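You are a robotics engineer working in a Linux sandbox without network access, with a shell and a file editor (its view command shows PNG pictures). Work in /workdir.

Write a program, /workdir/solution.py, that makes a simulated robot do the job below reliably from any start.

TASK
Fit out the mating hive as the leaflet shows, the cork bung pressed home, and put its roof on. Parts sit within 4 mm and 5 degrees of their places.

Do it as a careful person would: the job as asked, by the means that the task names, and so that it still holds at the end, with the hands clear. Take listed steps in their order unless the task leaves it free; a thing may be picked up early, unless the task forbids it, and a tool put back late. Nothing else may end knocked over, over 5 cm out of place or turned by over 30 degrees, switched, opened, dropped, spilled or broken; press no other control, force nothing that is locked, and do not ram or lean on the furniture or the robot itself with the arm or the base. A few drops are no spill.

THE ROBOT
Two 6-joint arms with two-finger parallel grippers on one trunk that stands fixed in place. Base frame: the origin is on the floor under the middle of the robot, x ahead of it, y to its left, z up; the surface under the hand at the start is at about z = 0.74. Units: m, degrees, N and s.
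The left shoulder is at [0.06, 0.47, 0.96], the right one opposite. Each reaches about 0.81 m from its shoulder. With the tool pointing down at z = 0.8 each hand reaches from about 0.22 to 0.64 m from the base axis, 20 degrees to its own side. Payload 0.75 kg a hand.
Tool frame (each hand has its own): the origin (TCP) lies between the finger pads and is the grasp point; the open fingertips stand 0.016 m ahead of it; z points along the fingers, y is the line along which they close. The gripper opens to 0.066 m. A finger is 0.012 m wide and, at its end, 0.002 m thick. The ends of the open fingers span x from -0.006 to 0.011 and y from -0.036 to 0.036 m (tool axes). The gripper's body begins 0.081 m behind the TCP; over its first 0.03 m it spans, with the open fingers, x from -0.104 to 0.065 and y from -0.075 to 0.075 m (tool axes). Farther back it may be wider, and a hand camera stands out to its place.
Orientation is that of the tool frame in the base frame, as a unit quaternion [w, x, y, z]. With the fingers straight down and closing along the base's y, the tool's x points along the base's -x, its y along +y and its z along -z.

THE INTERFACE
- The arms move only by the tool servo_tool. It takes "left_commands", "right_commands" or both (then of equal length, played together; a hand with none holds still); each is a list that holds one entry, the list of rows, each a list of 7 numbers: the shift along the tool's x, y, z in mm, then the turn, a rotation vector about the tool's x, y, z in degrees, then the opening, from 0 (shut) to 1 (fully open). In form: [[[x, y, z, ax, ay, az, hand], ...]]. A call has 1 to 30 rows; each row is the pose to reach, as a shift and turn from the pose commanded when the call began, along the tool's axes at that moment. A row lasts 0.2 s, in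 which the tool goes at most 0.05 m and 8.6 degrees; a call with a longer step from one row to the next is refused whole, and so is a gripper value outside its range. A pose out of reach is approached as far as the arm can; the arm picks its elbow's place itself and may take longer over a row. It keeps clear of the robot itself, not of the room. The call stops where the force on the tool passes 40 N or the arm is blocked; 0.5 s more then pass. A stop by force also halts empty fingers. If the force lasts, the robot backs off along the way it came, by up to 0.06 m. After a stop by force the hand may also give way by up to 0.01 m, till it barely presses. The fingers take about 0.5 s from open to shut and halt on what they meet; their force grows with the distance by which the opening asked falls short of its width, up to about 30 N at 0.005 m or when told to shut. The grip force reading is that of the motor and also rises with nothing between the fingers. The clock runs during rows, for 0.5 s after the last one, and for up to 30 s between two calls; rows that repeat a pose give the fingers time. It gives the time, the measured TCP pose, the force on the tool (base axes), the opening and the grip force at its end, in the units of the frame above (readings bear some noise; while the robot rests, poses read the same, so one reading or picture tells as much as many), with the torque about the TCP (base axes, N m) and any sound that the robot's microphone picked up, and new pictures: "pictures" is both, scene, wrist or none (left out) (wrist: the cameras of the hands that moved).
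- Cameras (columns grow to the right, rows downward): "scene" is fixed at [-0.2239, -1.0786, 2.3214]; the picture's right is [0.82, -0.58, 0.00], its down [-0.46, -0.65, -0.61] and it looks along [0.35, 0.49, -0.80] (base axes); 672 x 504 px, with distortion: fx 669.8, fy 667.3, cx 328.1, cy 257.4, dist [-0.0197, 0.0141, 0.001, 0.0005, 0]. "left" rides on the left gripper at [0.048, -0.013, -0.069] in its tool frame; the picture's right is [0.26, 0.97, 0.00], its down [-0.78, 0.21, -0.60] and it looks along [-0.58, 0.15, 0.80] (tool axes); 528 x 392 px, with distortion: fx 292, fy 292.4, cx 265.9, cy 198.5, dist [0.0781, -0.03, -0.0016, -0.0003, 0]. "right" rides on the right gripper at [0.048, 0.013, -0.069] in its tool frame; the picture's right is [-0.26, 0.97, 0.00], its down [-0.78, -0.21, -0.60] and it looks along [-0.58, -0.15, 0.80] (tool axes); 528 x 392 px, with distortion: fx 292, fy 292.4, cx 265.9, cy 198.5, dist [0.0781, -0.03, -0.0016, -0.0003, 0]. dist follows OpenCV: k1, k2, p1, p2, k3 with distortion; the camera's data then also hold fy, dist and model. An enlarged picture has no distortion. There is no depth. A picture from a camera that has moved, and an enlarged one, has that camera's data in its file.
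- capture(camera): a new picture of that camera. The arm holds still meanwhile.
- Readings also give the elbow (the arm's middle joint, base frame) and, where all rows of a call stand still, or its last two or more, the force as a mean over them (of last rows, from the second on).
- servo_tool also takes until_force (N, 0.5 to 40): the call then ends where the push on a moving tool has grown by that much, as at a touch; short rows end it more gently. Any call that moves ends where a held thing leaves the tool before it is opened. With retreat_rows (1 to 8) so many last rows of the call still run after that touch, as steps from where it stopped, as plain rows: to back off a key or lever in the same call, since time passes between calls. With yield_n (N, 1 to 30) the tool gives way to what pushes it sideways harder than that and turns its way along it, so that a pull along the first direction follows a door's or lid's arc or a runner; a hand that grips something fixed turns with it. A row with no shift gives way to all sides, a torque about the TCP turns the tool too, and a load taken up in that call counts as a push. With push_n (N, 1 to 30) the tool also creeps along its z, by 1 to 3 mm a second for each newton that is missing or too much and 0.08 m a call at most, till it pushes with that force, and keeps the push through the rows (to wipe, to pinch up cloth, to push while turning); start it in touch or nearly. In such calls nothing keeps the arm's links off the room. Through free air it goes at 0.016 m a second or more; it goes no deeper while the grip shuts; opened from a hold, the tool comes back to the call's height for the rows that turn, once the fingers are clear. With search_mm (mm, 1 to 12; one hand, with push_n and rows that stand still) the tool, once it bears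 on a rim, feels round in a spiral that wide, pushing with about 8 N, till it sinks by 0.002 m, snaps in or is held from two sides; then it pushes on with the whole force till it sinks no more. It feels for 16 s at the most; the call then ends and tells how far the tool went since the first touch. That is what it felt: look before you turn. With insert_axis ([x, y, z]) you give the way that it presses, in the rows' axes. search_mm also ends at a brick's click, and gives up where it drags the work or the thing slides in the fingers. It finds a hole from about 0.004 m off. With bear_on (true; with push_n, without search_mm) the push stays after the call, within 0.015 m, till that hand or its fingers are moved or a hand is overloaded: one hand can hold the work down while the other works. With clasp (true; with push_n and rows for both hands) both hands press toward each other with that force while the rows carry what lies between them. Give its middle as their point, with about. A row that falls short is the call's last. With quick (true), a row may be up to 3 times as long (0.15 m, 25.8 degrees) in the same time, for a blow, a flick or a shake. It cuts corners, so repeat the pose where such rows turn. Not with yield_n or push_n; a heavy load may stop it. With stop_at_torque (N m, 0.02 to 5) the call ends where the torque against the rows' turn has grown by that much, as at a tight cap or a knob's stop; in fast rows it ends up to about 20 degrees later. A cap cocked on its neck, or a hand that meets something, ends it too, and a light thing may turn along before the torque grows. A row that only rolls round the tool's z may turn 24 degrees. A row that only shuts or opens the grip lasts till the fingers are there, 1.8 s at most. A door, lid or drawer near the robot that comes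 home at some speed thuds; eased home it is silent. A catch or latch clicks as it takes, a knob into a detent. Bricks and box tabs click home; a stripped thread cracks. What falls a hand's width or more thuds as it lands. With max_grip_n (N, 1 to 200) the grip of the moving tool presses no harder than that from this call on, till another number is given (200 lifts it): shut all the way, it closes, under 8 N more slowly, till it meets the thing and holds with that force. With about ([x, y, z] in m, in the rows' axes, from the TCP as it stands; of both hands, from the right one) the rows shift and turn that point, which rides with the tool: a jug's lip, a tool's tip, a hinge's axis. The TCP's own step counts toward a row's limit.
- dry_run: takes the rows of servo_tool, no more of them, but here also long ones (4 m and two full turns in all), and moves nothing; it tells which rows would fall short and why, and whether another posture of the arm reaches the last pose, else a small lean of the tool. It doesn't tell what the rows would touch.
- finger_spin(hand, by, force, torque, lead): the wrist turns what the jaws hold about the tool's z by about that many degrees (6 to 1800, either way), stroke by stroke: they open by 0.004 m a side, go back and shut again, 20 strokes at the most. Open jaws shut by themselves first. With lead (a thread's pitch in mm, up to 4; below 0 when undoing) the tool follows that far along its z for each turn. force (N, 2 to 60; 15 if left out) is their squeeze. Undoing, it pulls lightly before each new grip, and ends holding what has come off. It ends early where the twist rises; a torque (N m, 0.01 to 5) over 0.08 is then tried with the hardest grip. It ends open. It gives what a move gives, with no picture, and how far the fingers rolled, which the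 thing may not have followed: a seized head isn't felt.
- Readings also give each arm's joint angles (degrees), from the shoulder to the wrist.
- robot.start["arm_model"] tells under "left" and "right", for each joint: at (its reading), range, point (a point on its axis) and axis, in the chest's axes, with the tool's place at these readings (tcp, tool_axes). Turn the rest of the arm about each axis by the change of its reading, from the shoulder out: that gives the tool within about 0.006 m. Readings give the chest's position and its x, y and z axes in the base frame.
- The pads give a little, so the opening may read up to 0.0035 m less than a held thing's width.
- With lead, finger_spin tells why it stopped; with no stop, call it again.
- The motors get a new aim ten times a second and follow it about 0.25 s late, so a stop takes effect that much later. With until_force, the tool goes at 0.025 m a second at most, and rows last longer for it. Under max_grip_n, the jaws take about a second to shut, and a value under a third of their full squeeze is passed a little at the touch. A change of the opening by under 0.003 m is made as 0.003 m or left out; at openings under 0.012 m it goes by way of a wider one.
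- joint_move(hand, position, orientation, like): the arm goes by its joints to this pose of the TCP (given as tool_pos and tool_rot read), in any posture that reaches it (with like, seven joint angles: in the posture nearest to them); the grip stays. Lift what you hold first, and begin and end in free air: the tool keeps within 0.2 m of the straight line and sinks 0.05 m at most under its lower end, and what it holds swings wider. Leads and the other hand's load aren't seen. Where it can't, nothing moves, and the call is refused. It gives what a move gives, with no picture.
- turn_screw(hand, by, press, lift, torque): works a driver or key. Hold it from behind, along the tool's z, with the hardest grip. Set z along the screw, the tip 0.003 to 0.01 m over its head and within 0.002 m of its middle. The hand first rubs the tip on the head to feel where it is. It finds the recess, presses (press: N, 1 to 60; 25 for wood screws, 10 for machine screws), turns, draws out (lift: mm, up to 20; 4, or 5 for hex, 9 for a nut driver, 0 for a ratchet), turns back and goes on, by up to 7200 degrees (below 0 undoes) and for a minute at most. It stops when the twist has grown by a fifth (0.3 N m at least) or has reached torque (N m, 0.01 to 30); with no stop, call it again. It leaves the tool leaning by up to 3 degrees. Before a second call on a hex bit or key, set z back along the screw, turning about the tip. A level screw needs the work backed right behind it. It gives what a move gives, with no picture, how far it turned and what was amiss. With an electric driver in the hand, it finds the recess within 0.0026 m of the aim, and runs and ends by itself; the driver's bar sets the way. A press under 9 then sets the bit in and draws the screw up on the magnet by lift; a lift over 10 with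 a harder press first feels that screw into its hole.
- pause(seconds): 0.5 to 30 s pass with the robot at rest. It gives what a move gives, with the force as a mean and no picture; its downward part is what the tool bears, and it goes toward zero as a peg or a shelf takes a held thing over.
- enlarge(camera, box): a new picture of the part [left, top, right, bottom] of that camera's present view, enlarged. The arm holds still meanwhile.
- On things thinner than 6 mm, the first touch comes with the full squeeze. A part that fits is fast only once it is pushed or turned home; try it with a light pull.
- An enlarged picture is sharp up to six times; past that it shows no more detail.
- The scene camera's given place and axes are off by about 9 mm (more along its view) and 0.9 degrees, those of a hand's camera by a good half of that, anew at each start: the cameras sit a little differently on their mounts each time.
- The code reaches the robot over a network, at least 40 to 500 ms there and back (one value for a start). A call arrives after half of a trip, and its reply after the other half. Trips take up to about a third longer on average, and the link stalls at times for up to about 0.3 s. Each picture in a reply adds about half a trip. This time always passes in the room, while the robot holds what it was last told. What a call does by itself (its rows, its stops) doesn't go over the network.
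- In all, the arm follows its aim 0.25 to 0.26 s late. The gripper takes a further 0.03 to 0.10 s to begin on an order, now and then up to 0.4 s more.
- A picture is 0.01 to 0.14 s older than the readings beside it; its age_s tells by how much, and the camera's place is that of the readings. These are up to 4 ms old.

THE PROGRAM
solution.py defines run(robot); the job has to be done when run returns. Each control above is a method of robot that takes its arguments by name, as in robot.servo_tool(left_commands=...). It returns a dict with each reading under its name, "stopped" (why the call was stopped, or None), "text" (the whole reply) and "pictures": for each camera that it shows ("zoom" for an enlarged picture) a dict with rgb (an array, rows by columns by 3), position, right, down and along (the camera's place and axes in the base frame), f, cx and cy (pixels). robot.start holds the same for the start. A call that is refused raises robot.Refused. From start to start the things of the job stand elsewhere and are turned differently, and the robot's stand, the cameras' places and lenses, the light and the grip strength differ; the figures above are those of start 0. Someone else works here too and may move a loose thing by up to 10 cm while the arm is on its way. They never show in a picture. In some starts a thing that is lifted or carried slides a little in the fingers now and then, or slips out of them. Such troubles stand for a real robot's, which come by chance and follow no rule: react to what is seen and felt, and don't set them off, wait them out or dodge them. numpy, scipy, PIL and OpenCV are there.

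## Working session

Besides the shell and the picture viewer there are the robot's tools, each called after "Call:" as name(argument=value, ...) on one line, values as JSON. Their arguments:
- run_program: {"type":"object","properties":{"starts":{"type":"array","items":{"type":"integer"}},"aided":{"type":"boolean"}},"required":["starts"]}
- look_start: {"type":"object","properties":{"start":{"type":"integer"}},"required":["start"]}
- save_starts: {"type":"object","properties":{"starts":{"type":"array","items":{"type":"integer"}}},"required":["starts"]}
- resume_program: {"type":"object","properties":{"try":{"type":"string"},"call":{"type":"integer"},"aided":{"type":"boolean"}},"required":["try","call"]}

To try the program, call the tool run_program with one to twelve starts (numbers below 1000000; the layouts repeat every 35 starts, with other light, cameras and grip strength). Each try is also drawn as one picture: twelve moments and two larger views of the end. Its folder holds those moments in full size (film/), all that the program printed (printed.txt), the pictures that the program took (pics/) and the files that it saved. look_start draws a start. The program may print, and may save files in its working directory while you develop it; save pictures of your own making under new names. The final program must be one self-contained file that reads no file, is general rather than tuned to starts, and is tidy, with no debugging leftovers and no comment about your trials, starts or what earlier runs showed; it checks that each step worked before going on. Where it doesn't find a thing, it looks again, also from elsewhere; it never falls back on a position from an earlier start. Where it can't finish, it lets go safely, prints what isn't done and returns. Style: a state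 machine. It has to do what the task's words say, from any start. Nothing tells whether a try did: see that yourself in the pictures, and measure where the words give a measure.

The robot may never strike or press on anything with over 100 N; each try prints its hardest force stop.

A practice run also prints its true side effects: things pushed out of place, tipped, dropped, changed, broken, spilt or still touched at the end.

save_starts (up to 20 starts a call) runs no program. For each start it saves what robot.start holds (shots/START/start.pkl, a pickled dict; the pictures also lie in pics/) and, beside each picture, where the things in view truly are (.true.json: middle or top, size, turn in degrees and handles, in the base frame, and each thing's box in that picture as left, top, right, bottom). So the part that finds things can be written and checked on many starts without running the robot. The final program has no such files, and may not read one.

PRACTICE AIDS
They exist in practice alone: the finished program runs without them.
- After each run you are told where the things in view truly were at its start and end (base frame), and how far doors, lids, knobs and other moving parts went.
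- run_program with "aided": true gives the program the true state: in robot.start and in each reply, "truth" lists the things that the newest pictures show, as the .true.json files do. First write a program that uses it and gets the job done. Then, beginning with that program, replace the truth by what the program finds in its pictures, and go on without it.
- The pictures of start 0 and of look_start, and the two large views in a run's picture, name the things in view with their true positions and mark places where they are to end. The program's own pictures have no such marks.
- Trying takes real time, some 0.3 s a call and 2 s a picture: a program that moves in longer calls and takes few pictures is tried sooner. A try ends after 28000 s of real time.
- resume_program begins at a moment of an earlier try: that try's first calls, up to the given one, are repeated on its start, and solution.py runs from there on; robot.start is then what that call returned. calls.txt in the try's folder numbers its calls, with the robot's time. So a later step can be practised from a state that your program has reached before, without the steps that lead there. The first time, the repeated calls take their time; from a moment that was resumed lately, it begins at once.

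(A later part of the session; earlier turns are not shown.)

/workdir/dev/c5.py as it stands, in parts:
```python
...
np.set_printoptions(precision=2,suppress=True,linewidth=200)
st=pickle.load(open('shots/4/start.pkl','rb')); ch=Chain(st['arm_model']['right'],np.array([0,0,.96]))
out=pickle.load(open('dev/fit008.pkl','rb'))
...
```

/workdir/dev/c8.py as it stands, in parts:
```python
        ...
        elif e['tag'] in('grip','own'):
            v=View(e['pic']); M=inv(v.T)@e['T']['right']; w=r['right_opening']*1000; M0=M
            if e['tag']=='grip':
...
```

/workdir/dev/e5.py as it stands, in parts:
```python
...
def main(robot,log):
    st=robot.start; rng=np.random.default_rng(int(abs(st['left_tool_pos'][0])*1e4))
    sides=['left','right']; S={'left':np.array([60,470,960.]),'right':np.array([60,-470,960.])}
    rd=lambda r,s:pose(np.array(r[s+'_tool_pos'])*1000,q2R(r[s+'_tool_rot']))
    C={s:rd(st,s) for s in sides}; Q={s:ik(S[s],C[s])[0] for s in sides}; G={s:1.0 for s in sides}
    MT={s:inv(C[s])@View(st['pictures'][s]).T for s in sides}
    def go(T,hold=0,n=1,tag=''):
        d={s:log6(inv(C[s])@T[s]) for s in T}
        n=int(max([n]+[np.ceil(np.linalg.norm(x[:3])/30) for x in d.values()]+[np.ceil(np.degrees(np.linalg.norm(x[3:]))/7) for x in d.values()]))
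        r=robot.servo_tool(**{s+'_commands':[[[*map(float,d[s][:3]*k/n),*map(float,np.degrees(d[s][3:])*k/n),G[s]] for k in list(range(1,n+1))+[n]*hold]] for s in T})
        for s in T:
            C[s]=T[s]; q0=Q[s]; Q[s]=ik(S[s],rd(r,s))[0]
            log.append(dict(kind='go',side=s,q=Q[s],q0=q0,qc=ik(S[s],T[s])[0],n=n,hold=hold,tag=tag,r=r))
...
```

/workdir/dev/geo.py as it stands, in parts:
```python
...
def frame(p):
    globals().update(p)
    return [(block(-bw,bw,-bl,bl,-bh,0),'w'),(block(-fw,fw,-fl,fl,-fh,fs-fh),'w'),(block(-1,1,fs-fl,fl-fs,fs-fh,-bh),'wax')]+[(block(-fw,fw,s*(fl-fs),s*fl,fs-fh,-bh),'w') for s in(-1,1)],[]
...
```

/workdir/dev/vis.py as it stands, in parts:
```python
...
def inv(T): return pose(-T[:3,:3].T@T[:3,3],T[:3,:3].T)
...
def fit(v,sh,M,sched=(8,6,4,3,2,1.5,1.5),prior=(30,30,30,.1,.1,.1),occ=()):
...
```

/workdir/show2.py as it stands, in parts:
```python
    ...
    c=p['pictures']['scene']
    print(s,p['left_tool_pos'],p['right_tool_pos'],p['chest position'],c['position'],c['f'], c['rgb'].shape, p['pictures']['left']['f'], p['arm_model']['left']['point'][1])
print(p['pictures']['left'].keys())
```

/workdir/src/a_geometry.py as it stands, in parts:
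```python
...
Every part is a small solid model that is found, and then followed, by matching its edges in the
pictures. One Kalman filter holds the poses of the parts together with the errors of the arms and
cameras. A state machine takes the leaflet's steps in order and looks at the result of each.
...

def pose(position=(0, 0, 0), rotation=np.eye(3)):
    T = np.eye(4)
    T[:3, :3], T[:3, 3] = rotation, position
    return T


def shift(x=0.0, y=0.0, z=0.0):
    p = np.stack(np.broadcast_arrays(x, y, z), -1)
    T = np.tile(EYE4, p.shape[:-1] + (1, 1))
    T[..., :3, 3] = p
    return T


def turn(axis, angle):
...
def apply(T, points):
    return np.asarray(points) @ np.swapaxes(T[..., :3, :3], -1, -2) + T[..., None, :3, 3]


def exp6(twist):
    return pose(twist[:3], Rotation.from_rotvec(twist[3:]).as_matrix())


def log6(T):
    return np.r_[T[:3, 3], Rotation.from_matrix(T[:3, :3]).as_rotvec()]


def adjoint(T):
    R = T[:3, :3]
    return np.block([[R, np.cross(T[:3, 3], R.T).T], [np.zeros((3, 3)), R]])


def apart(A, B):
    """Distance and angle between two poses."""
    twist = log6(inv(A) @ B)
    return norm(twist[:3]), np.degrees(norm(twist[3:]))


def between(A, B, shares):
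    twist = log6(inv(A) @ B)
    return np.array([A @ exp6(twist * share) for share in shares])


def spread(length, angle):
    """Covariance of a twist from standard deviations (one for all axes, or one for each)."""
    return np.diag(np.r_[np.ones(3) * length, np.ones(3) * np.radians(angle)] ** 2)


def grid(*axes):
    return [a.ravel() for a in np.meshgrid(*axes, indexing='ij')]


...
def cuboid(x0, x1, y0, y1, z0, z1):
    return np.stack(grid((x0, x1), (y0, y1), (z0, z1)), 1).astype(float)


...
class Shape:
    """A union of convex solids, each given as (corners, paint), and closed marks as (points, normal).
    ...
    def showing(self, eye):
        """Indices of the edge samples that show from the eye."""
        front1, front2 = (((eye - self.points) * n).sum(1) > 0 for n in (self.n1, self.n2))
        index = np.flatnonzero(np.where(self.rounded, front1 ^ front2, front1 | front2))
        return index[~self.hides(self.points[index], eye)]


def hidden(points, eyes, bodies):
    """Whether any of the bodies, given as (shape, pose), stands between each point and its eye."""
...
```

```bash
cd /workdir && cat > src/c_vision.py <<'E'


# ----------------------------------------------------------------------------------------- vision

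Match = namedtuple('Match', 'pose score length information pull')
Outline = namedtuple('Outline', 'pixels normals lengths scale jacobian')


class View:
    """One picture, free of distortion. Poses given to it are in its camera's frame."""

    def __init__(self, rgb, focal, centre):
        self.rgb, self.focal, self.centre = rgb, focal, np.array(centre)
        self.size = np.array(rgb.shape[1::-1])
        log = np.log(cv2.GaussianBlur(rgb.astype(np.float32), (0, 0), 0.8) + 25)
        self.tones = np.dstack([log.mean(2), 1.2 * (log[..., 0] - log[..., 1]), 0.8 * (log[..., 1] - log[..., 2])])
        soft = cv2.GaussianBlur(self.tones, (0, 0), 0.8)
        self.slopes = cv2.Sobel(soft, -1, 1, 0) / 8, cv2.Sobel(soft, -1, 0, 1) / 8
        self.faint = 0.004 + 1.5 * float(np.median(norm(np.dstack(self.slopes), axis=2)))
        self._half = self._bins = None

    @classmethod
    def of(cls, picture):
        rgb, f, cx, cy = picture['rgb'], picture['f'], picture['cx'], picture['cy']
        if 'dist' in picture:
            lens, ideal = (np.array([[f, 0, cx], [0, fy, cy], [0, 0, 1]]) for fy in (picture['fy'], f))
            maps = cv2.initUndistortRectifyMap(lens, np.array(picture['dist'], float), None, ideal, rgb.shape[1::-1], cv2.CV_32FC1)
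            rgb = cv2.remap(rgb, *maps, cv2.INTER_CUBIC, borderMode=cv2.BORDER_REPLICATE)
        return cls(rgb, f, (cx, cy))

    def half(self):
        if self._half is None:
            w, h = self.size // 2
            small = cv2.resize(self.rgb[:2 * h, :2 * w].astype(np.float32), (w, h), interpolation=cv2.INTER_AREA)
            self._half = View(small, self.focal / 2, (self.centre - 0.5) / 2)
        return self._half

    def pixels(self, points):
        return self.centre + self.focal * points[..., :2] / np.maximum(points[..., 2:], 1)

    def shows(self, points, border=3):
        uv = self.pixels(points)
        return (points[..., 2] > 20) & (uv > border).all(-1) & (uv < self.size - 1 - border).all(-1)

    @staticmethod
    def read(image, uv):
        uv = uv.astype(np.float32)
        return cv2.remap(image, uv[..., 0], uv[..., 1], cv2.INTER_LINEAR, borderMode=cv2.BORDER_REPLICATE)

    def edginess(self, across, along):
        """Near 1 on a clear edge of the wanted direction, about 0 on texture, below 0 on one that crosses it."""
        across, along = norm(across, axis=-1), norm(along, axis=-1)
        return (across - along) / (np.hypot(across, along) + self.faint)

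    def bins(self):
        if self._bins is None:
            gx, gy = self.slopes
            turns = [(float(np.cos(a)), float(np.sin(a))) for a in np.arange(8) * np.pi / 8]
            self._bins = [cv2.GaussianBlur(self.edginess(c * gx + s * gy, c * gy - s * gx), (0, 0), 0.6) for c, s in turns]
        return self._bins

    def samples(self, shape, M, bodies):
        index = shape.showing(inv(M)[:3, 3])
        points = apply(M, shape.points[index])
        inside = self.shows(points)
        return index[inside][~hidden(points[inside], np.zeros(3), bodies)]

    def outline(self, shape, M, index):
        """The samples in the picture, and how far each moves across its edge for a twist of the shape."""
        points, run = apply(M, shape.points[index]), shape.tangents[index] @ M[:3, :3].T
        depth = np.maximum(points[:, 2:], 1)
        flat = run[:, :2] - points[:, :2] * run[:, 2:] / depth
        stretch, scale = norm(flat, axis=1) + 1e-9, self.focal / depth[:, 0]
        normals = np.c_[-flat[:, 1], flat[:, 0]] / stretch[:, None]
        push = np.c_[normals, -(normals * points[:, :2] / depth).sum(1)] @ M[:3, :3] * scale[:, None]
        return Outline(self.pixels(points), normals, stretch * scale * shape.lengths[index], scale,
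                       np.c_[push, np.cross(shape.points[index], push)])

    def nearest_edges(self, line, width):
        """For each sample, the offset along its normal of the likeliest edge, and how clear that is."""
        steps = np.arange(-int(2 * width) - 3, int(2 * width) + 4)
        across = line.pixels[:, None] + steps[:, None] * line.normals[:, None]
        along = (line.normals[:, ::-1] * (1, -1))[:, None]
        profile = sum(self.read(self.tones, across + k * along) for k in (-1.5, 0, 1.5)) / 3
        slope = norm(profile[:, 2:] - profile[:, :-2], axis=2) / 2
        mid = slope[:, 1:-1]
        clear = ((mid >= slope[:, 2:]) & (mid > slope[:, :-2])) * mid / (mid + 2 * self.faint)
        best, row = (clear * np.exp(-0.5 * (steps[2:-2] / width) ** 2)).argmax(1), np.arange(len(mid))
        a, b, c = (slope[row, best + k] for k in range(3))
        return steps[best + 2] + np.clip(0.5 * (a - c) / (a - 2 * b + c - 1e-9), -0.5, 0.5), clear[row, best]

    def score(self, line):
        slack = np.maximum(0.5, 0.25 * line.scale)[:, None, None] * np.array([-1, 0, 1])[:, None]
        gx, gy = (self.read(g, line.pixels[:, None] + slack * line.normals[:, None]) for g in self.slopes)
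        c, s = line.normals.T[..., None, None]
        return float(np.average(self.edginess(c * gx + s * gy, c * gy - s * gx).max(1), weights=line.lengths))

    def refine(self, shape, M, expected, covariance, bodies, widths):
        """Pull the shape onto the picture's edges, held back by what is known of its pose."""
        prior = np.linalg.inv(covariance)
        for k, width in enumerate(widths):
            if k % 3 == 0:
                index = self.samples(shape, M, bodies)
                if len(index) < 10:
                    return None
            line = self.outline(shape, M, index)
            width = max(width, 0.45 * np.median(line.scale))
            offset, clear = self.nearest_edges(line, width)
            trust = clear * line.lengths / np.maximum(12, 10 * line.scale) / (0.1 + (0.15 * line.scale) ** 2)
            J, drift, step = line.jacobian, log6(inv(expected) @ M), np.zeros(6)
            for _ in range(4):
                weight = trust / (1 + (2 * (offset - J @ step) / width) ** 2) ** 2
                information, pull = J.T @ (J * weight[:, None]), J.T @ (weight * offset)
                step = np.linalg.solve(information + prior, pull - prior @ drift)
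            M = M @ exp6(step)
        line = self.outline(shape, M, index)
        return Match(M, self.score(line), float((line.lengths / line.scale).sum()), information, pull + information @ drift)

    def sweep(self, line, reach):
        """The outline's mean edginess for every shift of up to reach pixels."""
        size = 2 * reach + 1
        every = slice(None, None, 1 + len(line.pixels) // 240)
        direction = np.round(np.arctan2(line.normals[every, 1], line.normals[every, 0]) * 8 / np.pi).astype(int) % 8
        corner = np.round(line.pixels[every]).astype(int)
        padded = [cv2.copyMakeBorder(b, reach, reach, reach, reach, cv2.BORDER_CONSTANT) for b in self.bins()]
        total = np.zeros((size, size), np.float32)
        for k, (u, v), length in zip(direction, corner, line.lengths[every].tolist()):
            total += length * padded[k][v:v + size, u:u + size]
        return total / line.lengths[every].sum()

    def match(self, shape, M, covariance, bodies):
        """The best match of a shape that is expected at M with this covariance, or None."""
        index = self.samples(shape, M, bodies)
        if len(index) < 10:
            return None
        middle = shape.points[index].mean(0)
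        x, y, z = apply(M, middle)[0]
        lens = self.focal / z * np.array([[1, 0, -x / z], [0, 1, -y / z]]) @ M[:3, :3]
        lens = np.c_[lens, np.cross(middle, lens)]
        blur = lens @ covariance @ lens.T + np.eye(2)
        reach, starts, view = 3 * np.sqrt(np.linalg.eigvalsh(blur)[1]), [M], self
        if reach > 5:
            while reach * view.focal > 25 * self.focal and shape.radius * view.focal > 60 * z:
                view = view.half()
            zoom = view.focal / self.focal
            n = int(min(reach * zoom, 120)) + 1
            line = view.outline(shape, M, index[view.shows(apply(M, shape.points[index]), 0)])
            moves = np.stack(grid(*[np.arange(-n, n + 1)] * 2)[::-1], 1) / zoom
            costs = moves @ np.linalg.inv(blur)
            merit = view.sweep(line, n) - 0.008 * (costs * moves).sum(1).reshape(2 * n + 1, -1)
            starts = [M @ exp6(covariance @ lens.T @ costs[k]) for k in peaks(merit, 3)]
        J = self.outline(shape, M, index).jacobian
        rest = covariance - covariance @ lens.T @ np.linalg.solve(blur, lens @ covariance)
        width = np.clip(np.sqrt(((J @ rest) * J).sum(1).mean()) + 2 * self.focal / view.focal, 2.5, 9)
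        found = [self.refine(shape, start, M, covariance, bodies, np.geomspace(width, 1.5, 6)) for start in starts]
        return max(filter(None, found), key=lambda m: m.score - 0.004 * surprise(M, m.pose, covariance), default=None)


def peaks(image, count):
    """Flat indices of the highest local maxima."""
    image = image.astype(np.float32)
    tops = np.flatnonzero(image >= cv2.dilate(image, np.ones((5, 5), np.uint8)))
    return tops[np.argsort(-image.ravel()[tops])[:count]]


def surprise(expected, found, covariance):
    twist = log6(inv(expected) @ found)
    return twist @ np.linalg.solve(covariance, twist)
E
cat > src/d_belief.py <<'E'


# ----------------------------------------------------------------------------------------- belief

class Belief:
    """A Kalman filter over small corrections to a tree of poses."""
    SIZE = 200

    def __init__(self):
        self.covariance, self.nodes = np.zeros((self.SIZE, self.SIZE)), []

    def enrol(self, node, covariance):
        start = self.nodes[-1].slot.stop if self.nodes else 0
        node.belief, node.slot = self, slice(start, start + len(covariance))
        self.covariance[node.slot, node.slot] = covariance
        self.nodes.append(node)

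    def correct(self, J, information, pull, noise):
        """Take in a measurement of J @ state, given in information form, with further noise."""
        P = self.covariance
        gain = P @ J.T @ np.linalg.inv(np.eye(6) + information @ (J @ P @ J.T + noise))
        step = gain @ pull
        P -= gain @ information @ J @ P
        P[:] = (P + P.T) / 2
        for node in self.nodes:
            node.nudge(step[node.slot])


class Node:
    """A pose relative to a parent node, or to the base frame."""

    def __init__(self, belief, parent, local, covariance):
        self.parent, self.local = parent, local
        belief.enrol(self, covariance)

    @property
    def pose(self):
        return self.parent.pose @ self.local if self.parent else self.local

    def sensitivity(self):
        return np.eye(6)

    def nudge(self, step):
        self.local = self.local @ exp6(step)

    def jacobian(self):
        J = adjoint(inv(self.local)) @ self.parent.jacobian() if self.parent else np.zeros((6, Belief.SIZE))
        J[:, self.slot] += self.sensitivity()
        return J

    def seen_from(self, other):
        """This pose in the other node's frame, with its Jacobian."""
        if other is None:
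            return self.pose, self.jacobian()
        M = inv(other.pose) @ self.pose
        return M, self.jacobian() - adjoint(inv(M)) @ other.jacobian()

    def doubt(self, other):
        J = self.seen_from(other)[1]
        return J @ self.belief.covariance @ J.T

    def loosen(self, covariance, keep=1.0):
        P = self.belief.covariance
        P[self.slot] *= keep
        P[:, self.slot] *= keep
        P[self.slot, self.slot] += covariance

    def put(self, parent, local, covariance):
        self.parent, self.local = parent, local
        self.loosen(covariance, keep=0)

    def attach(self, parent):
        """From now on ride with another parent."""
        self.local, J = self.seen_from(parent)
        self.parent, F = parent, np.eye(Belief.SIZE)
        F[self.slot] = J
        self.belief.covariance = F @ self.belief.covariance @ F.T

    def rides_on(self, other):
        return self is other or self.parent is not None and self.parent.rides_on(other)


def level_spread(T, length, angle):
    """Like spread, for deviations along and about the base frame's axes of a thing at T."""
    back = adjoint(pose(rotation=T[:3, :3].T))
    return back @ spread(length, angle) @ back.T


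class Thing(Node):
    def __init__(self, belief, name, kind):
        super().__init__(belief, None, EYE4, np.zeros((6, 6)))
        self.name, self.kind, self.shape, self.known = name, kind, kind.shape, False

    def unsettle(self, length, angle):
        self.loosen(level_spread(self.pose, length, angle))
E
cat > src/e_arm.py <<'E'


# ------------------------------------------------------------------------------------------- arms

UPPER, BEND, FORE, HAND = 305.8, 11.22, 300.0, 200.0
OPEN = 66.0
LOWEST, HIGHEST = np.array([-100, -60, 31, -125, 18, -168]), np.array([100, 66, 150, 125, 120, 168])


def joint_frames(q):
    """The frames of the six joints, after each has turned, and the tool's, from the shoulder."""
    frames = [turn('z', q[..., 0])]
    for link, axis, angle in ((0, 'y', q[..., 1] + BEND), (UPPER, 'y', q[..., 2] - BEND), (FORE, 'z', q[..., 3]),
                              (0, 'y', q[..., 4]), (0, 'z', q[..., 5])):
        frames.append(frames[-1] @ shift(z=link) @ turn(axis, angle))
    return frames + [frames[-1] @ shift(z=HAND)]


def joint_angles(T):
    """Joint angles, elbow up, for a tool pose from the shoulder; the arm is straight where it falls short."""
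    wrist = T[..., :3, 3] - HAND * T[..., :3, 2]
    far = norm(wrist, axis=-1)
    bend = np.arccos(np.clip((far ** 2 - UPPER ** 2 - FORE ** 2) / (2 * UPPER * FORE), -1, 1))
    lift = np.arccos(wrist[..., 2] / far) - np.arctan2(FORE * np.sin(bend), UPPER + FORE * np.cos(bend))
    swing, lift, bend = np.degrees([np.arctan2(wrist[..., 1], wrist[..., 0]), lift, bend])
    M = inv(turn('z', swing) @ turn('y', lift + bend)) @ T
    hand = np.degrees([np.arctan2(M[..., 1, 2], M[..., 0, 2]), np.arccos(np.clip(M[..., 2, 2], -1, 1)),
                       np.arctan2(M[..., 2, 1], -M[..., 2, 0])])
    return np.stack([swing, lift - BEND, bend + BEND, *hand], -1)


def weight_on_joints(frames):
    """Roughly the share of its greatest gravity torque that each joint bears."""
    elbow, wrist, hand = frames[2][..., :3, 3], frames[3][..., :3, 3], (frames[6] @ shift(-15, 0, -90))[..., :3, 3]
    centres = [hand * 0, (elbow + wrist + hand) / 3, (wrist + hand) / 2, hand, hand, hand]
    arms = [np.cross(centre - frame[..., :3, 3], (0, 0, -1)) for centre, frame in zip(centres, frames)]
    return np.stack([(arm * frame[..., :3, axis]).sum(-1) / most for arm, frame, axis, most in
                     zip(arms, frames, (2, 1, 1, 2, 1, 2), (1, 500, 350, 110, 110, 110))], -1)


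def strain(q):
    """A cost that grows near the ends of the joints' ranges, and is infinite beyond them."""
    room = np.minimum(q - LOWEST, HIGHEST - q)
    cost = (np.maximum(0, 1 - room / (20, 10, 14, 40, 15, 15)) ** 2).sum(-1) * 2
    return np.where((room > 0).all(-1), cost, np.inf)


def finger_section(z):
    """Extent along x, and along y beyond the pinched face, of a finger at this z of the tool."""
    levels = (-82, -53, -44, -36, 16)
    return [np.interp(z, levels, v) for v in ((-23, -25, -23.5, -21.1, -2.4), (22, 29, 26, 18.1, 8),
                                              (9, 6.6, 5.7, 4.9, -0.5), (28, 26, 25, 24, 0.5))]


def finger_solids(side, half_opening, fat=0.0):
    def section(z):
        x0, x1, y0, y1 = finger_section(z)
        return cuboid(x0 - fat, x1 + fat, side * (half_opening + y0 - fat), side * (half_opening + y1 + fat), z, z + fat)
    return [(np.vstack([section(16), section(-36)]), 'finger'),
            (np.vstack([section(z) for z in (-36, -44, -53, -82)]), 'plain')]


@lru_cache(maxsize=None)
def finger_balls(opening):
    """Points all over both fingers."""
    points = []
    for z in (16, 13, 10, 7, 3, -1, -6, -11, -17, -23, -29, -36, -44, -53, -65):
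        x0, x1, y0, y1 = finger_section(z)
        points += [(x, side * (opening / 2 + y), z) for x in np.linspace(x0, x1, 3 if z > -15 else 4) for y in (y0, y1) for side in (-1, 1)]
    return np.array(points)


class Joints(Node):
    """The pose that the motors' readings give, corrected for each joint's offset and its give under weight."""

    def __init__(self, belief, parent, readings):
        self.parent, self.readings, self.errors = parent, readings, np.zeros(12)
        belief.enrol(self, np.diag(np.r_[1.5, 1.5, 1.5, 1.5, 1.5, 1.5, 0, 0.8, 0.8, 0.8, 0.8, 0.4] ** 2))
        self.nudge(0)

    def error(self, q):
        return self.errors[:6] + self.errors[6:] * weight_on_joints(joint_frames(q))

    def nudge(self, step):
        self.errors += step
        self.local = joint_frames(self.readings + self.error(self.readings))[-1]

    def sensitivity(self):
        frames = joint_frames(self.readings + self.error(self.readings))
        J = np.radians([adjoint(inv(frames[-1]) @ frame)[:, 3 + axis] for frame, axis in zip(frames, (2, 1, 1, 2, 1, 2))]).T
        return np.c_[J, J * weight_on_joints(frames)]


class Stopped(Exception):
    """The robot cut a move short."""


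class Arm:
    """One arm. It aims past each joint's friction, and learns how far from every free move."""
    SWAY = spread(0.5, 0.15)

    def __init__(self, robot, belief, side):
        self.robot, self.side, self.sign = robot, side, 1 if side == 'left' else -1
        model = robot.start['arm_model'][side]
        self.shoulder = shift(*1000 * (np.array(robot.start['chest position']) + model['point'][1]))
        tool = self.tool_reading(robot.start)
        self.base = Node(belief, None, self.shoulder, spread(5, 0.5))
        self.joints = Joints(belief, self.base, joint_angles(inv(self.shoulder) @ tool))
        self.flange = Node(belief, self.joints, EYE4, spread(0.8, 0.3))
        self.tool = Node(belief, self.flange, EYE4, self.SWAY)
        self.mount = inv(tool) @ camera_reading(robot.start['pictures'][side])
        self.camera = Node(belief, self.tool, self.mount, spread(3.5, 0.4))
        self.opening, self.jaws, self.held = 1000 * robot.start[side + '_opening'], OPEN, None
        self.wider, self.play_doubt = np.zeros(6), np.tile(np.diag([0.5, 0.02]), (6, 1, 1))
        self.aim = self.q + self.play(self.q)[0]
        self.fingers = [Shape(finger_solids(side, 0, 0.7), gap=50) for side in (-1, 1)]
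        y = -13 * self.sign
        self.palm = Shape([(cuboid(*size), 'hand') for size in (
            (-20, 20, -73, 73, -101, -72), (-30, 30, -30, 30, -215, -100), (-106, -20, -24, 24, -133, -90),
            (20, 66, y - 9, y + 9, -88, -66))], gap=50)
        self.link = Shape([(cuboid(-28, 28, -35, 35, -30, FORE), 'link')], gap=100)
        self.palm_balls = np.array([(0, v, -87, 24) for v in range(-56, 57, 28)] + [(0, 0, z, 38) for z in range(-125, -210, -25)]
                                   + [(-82, v, -111, 32) for v in (-8, 8)] + [(-45, 0, -115, 22), (55, y, -77, 16), (32, y, -80, 12)], float)

    # -- where the arm is, and where it would be

    @property
    def q(self):
        return self.joints.readings

    def tool_reading(self, reply):
        w, x, y, z = reply[self.side + '_tool_rot']
        return pose(1000 * np.array(reply[self.side + '_tool_pos']), Rotation.from_quat([x, y, z, w]).as_matrix())

    def read(self, tool):
        q = joint_angles(inv(self.shoulder) @ tool)
        keep = np.exp(-norm(q - self.q) / 40)
        self.tool.local = exp6(keep * log6(self.tool.local))
        self.tool.loosen((1 - keep ** 2) * self.SWAY, keep)
        self.joints.readings = q
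        self.joints.nudge(0)

    def frames(self, q):
        """Upper arm, forearm and tool as they truly stand at these readings."""
        frames = joint_frames(q + self.joints.error(q))
        return self.base.local @ frames[1], self.base.local @ frames[2], self.base.local @ frames[6] @ self.flange.local @ self.tool.local

    def solve(self, T):
        """The readings at which the tool truly is at T."""
        q = joint_angles(inv(self.base.local) @ T @ inv(self.flange.local @ self.tool.local))
        return q - self.joints.error(q - self.joints.errors[:6])

    def bodies(self, q=None, opening=None, fingers_only=False):
        upper, fore, tool = self.frames(self.q if q is None else q)
        half = (self.opening if opening is None else opening) / 2
        fingers = [(shape, tool @ shift(y=side * half)) for shape, side in zip(self.fingers, (-1, 1))]
        return fingers if fingers_only else fingers + [(self.palm, tool), (self.link, upper), (self.link, fore)]

    def balls(self, q, opening, slack=5.0):
        """Centres and radii of balls that cover the arm; all but the fingers are made larger by the slack."""
        upper, fore, tool = self.frames(q)
        tips, along = finger_balls(round(opening)), shift(z=np.arange(0, FORE, 50))[:, :3, 3]
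        centres = np.concatenate([apply(tool, np.vstack([tips, self.palm_balls[:, :3]])), apply(fore, along), apply(upper, along[2:])], -2)
        return centres, np.r_[np.zeros(len(tips)), self.palm_balls[:, 3] + slack, np.full(2 * len(along) - 2, 42 + slack)]

    # -- moving

    def play(self, q):
        """Middle and half width of the band of (aim - reading) within which each joint sticks."""
        lean = np.sin(np.radians(q[1] + BEND)) - 0.5
        return (np.array([0, -1.38 - 1.2 * lean, -0.46, 0, 0.1, 0]),
                np.array([0.19, 1.19 + 0.62 * lean, 0.47, 0.14, 0.24, 0.13]) + self.wider)

    def learn(self, miss, way, travel):
        """Correct the notions of the aim and of the play from how far the driven joints missed."""
        for j in range(6):
            P, h = self.play_doubt[j], np.array([1.0, -way[j]])
            P += np.diag([0.002 + (0.004 * travel) ** 2, 0.0002])
            if way[j]:
                gain = P @ h / (h @ P @ h + 0.015 + min(0.06, (0.01 * travel) ** 2))
                self.aim[j] += gain[0] * miss[j]
                self.wider[j] = np.clip(self.wider[j] + gain[1] * miss[j], -0.12, 0.4)
                P -= np.outer(gain, h @ P)

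    def distrust_aim(self):
        self.play_doubt[:, 0, 0] += 0.5

    def send(self, aims, jaws, **options):
        """Play the aims as rows, in as few calls as they fit."""
        poses = joint_frames(np.vstack([self.aim, aims]))[-1]
        first = 0
        while first < len(aims):
            twists = np.array([log6(inv(poses[first]) @ T) for T in poses[first + 1:first + 31]])
            count = int(np.cumprod(norm(twists[:, 3:], axis=1) < 2.9).sum())
            rows = np.c_[twists[:count, :3], np.degrees(twists[:count, 3:]), np.clip(jaws[first:first + count] / OPEN, 0, 1)]
            reply = self.robot.servo_tool(**{self.side + '_commands': [rows.tolist()]}, **options)
            first += count
            self.aim, self.jaws = np.array(aims[first - 1]), jaws[first - 1]
            self.read(self.tool_reading(reply))
            self.opening = 1000 * reply[self.side + '_opening']
            if reply['stopped']:
                self.aim = self.q + self.play(self.q)[0]
                self.distrust_aim()
                raise Stopped(reply['stopped'])

    def drive(self, path, jaws=None, free=True, hold=1):
        """Lead the readings through the path, one row for each of its points."""
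        start = q = self.q
        aim, aims, way = self.aim, [], np.zeros(6)
        for goal in path:
            middle, half = self.play(goal)
            step = np.sign(goal - q) * (np.abs(goal - q) > 0.06)
            if not aims:
                aim = np.where(step != 0, q + middle + step * half, aim)
                aims.append(aim)
            aim = np.where(step != 0, goal + middle + step * half, aim)
            q, way = np.where(step != 0, goal, q), np.where(step != 0, step, way)
            aims.append(aim)
        aims = subdivided(np.vstack([self.aim, aims, [aim] * hold]), 46, 8)
        self.send(aims, np.full(len(aims), self.jaws if jaws is None else jaws))
        if free:
            self.learn(self.q - q, way, norm(q - start))

    def swing(self, waypoints, jaws=None):
        """Go through joint-space waypoints, starting and ending gently."""
        fine = subdivided(np.vstack([self.q, waypoints]), 4, 1)
        fine = np.vstack([self.q, fine])
        effort = np.r_[0, np.cumsum(row_shares(fine, *((26, 6) if self.held else (36, 7.2))))]
        count = int(effort[-1] + 2.5)
        speed = np.minimum(1, np.minimum(np.arange(count) + 0.8, np.arange(count)[::-1] + 0.4) / 2)
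        marks = effort[-1] * np.cumsum(speed) / speed.sum()
        self.drive(np.stack([np.interp(marks, effort, angle) for angle in fine.T], 1), jaws)

    def glide(self, T, step=12.0, **options):
        """Take the tool along a straight line to T, at about step a row."""
        length, angle = apart(self.tool.pose, T)
        count = int(max(length / step, angle / 4) + 1.5)
        shares = np.linspace(0, 1, count + 1)[1:]
        path = self.solve(between(self.tool.pose, T, shares + 0.15 * np.sin(np.pi * shares) * shares))
        if (path[:, 2] < BEND + 8).any():
            raise Stopped('out of reach')
        self.drive(path, **options)

    def settle(self, T, point=(0, 0, 0), tolerance=0.6, tries=5):
        """Nudge the tool until a point that rides with it is where the pose T would have it."""
        for _ in range(tries):
            miss = (apply(self.tool.pose, point) - apply(T, point))[0]
            if norm(miss * (1, 1, 0.5)) < tolerance and apart(self.tool.pose, T)[1] < 0.5:
                return
            self.glide(T)

    def set_jaws(self, opening, rows=3):
        self.send(np.tile(self.aim, (rows, 1)), np.full(rows, float(opening)))


def row_shares(path, length, angle):
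    """How many rows of this length or angle each step of a joint-space path needs."""
    tools = joint_frames(path)[-1]
    steps = inv(tools[:-1]) @ tools[1:]
    turned = np.degrees(np.arccos(np.clip((np.trace(steps, axis1=1, axis2=2) - 2) / 2, -1, 1)))
    return np.max([norm(steps[:, :3, 3], axis=1) / length, turned / angle, np.abs(np.diff(path, axis=0)).max(1) / (1.3 * angle)], 0)


def subdivided(path, length, angle):
    """The path, less its first point, with steps no larger than this length and angle at the tool."""
    return np.vstack([np.linspace(a, b, int(n) + 2)[1:] for a, b, n in zip(path, path[1:], row_shares(path, length, angle))])


def camera_reading(picture):
    axes = np.c_[picture['right'], picture['down'], picture['along']]
    return pose(1000 * np.array(picture['position']), Rotation.from_matrix(axes).as_matrix())
E
```

```text
(no output)
```

```bash
cd /workdir && ls -la . src dev
```

```text
.:
total 68
drwxr-xr-x  8 agent agent  4096 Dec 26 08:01 .
drwxr-xr-x 22 root  root   4096 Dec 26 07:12 ..
drwxr-xr-x  2 agent agent  4096 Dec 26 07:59 dev
-rw-r--r--  1 agent agent   815 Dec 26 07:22 mont.py
drwxr-xr-x  2 agent agent  4096 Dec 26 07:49 pics
drwxr-xr-x 16 agent agent  4096 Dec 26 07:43 runs
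drwxr-xr-x 22 agent agent  4096 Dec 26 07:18 shots
-rw-r--r--  1 agent agent   982 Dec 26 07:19 show2.py
-rw-r--r--  1 agent agent   369 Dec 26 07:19 show_truth.py
-rw-r--r--  1 agent agent   368 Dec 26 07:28 showtag.py
-rw-r--r--  1 agent agent 13947 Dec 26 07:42 solution.py
drwxr-xr-x  2 agent agent  4096 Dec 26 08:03 src
drwxr-xr-x  3 agent agent  4096 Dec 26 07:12 start0

dev:
total 37972
drwxr-xr-x 2 agent agent     4096 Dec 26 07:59 .
drwxr-xr-x 8 agent agent     4096 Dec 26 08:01 ..
-rw-r--r-- 1 agent agent      594 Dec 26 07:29 c1.py
-rw-r--r-- 1 agent agent     1186 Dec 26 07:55 c10.py
-rw-r--r-- 1 agent agent      554 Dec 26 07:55 c11.py
-rw-r--r-- 1 agent agent      382 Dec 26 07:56 c12.py
-rw-r--r-- 1 agent agent     1413 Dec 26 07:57 c13.py
-rw-r--r-- 1 agent agent     1498 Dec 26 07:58 c14.py
-rw-r--r-- 1 agent agent     1038 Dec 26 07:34 c2.py
-rw-r--r-- 1 agent agent      574 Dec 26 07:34 c3.py
-rw-r--r-- 1 agent agent      877 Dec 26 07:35 c4.py
-rw-r--r-- 1 agent agent     1637 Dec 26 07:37 c5.py
-rw-r--r-- 1 agent agent     1556 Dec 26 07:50 c6.py
-rw-r--r-- 1 agent agent      845 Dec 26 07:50 c7.py
-rw-r--r-- 1 agent agent     2839 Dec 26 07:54 c8.py
-rw-r--r-- 1 agent agent      797 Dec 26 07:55 c9.py
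-rw-r--r-- 1 agent agent      335 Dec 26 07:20 e1.py
-rw-r--r-- 1 agent agent      256 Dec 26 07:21 e2.py
-rw-r--r-- 1 agent agent     1326 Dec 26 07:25 e3.py
-rw-r--r-- 1 agent agent     1738 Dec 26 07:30 e4.py
-rw-r--r-- 1 agent agent     3697 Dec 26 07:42 e5.py
-rw-r--r-- 1 agent agent 38718678 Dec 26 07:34 fit008.pkl
-rw-r--r-- 1 agent agent     4891 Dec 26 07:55 geo.py
-rw-r--r-- 1 agent agent     1057 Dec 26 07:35 kin.py
-rw-r--r-- 1 agent agent     1196 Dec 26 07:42 kin2.py
-rw-r--r-- 1 agent agent    44470 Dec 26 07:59 layouts.pkl
-rw-r--r-- 1 agent agent     2636 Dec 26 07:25 lib0.py
-rw-r--r-- 1 agent agent    10980 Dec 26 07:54 vis.py

src:
total 60
drwxr-xr-x 2 agent agent  4096 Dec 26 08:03 .
drwxr-xr-x 8 agent agent  4096 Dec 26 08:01 ..
-rw-r--r-- 1 agent agent  8467 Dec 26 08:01 a_geometry.py
-rw-r--r-- 1 agent agent  7345 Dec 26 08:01 b_parts.py
-rw-r--r-- 1 agent agent  9333 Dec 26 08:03 c_vision.py
-rw-r--r-- 1 agent agent  3321 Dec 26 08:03 d_belief.py
-rw-r--r-- 1 agent agent 14009 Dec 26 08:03 e_arm.py
```

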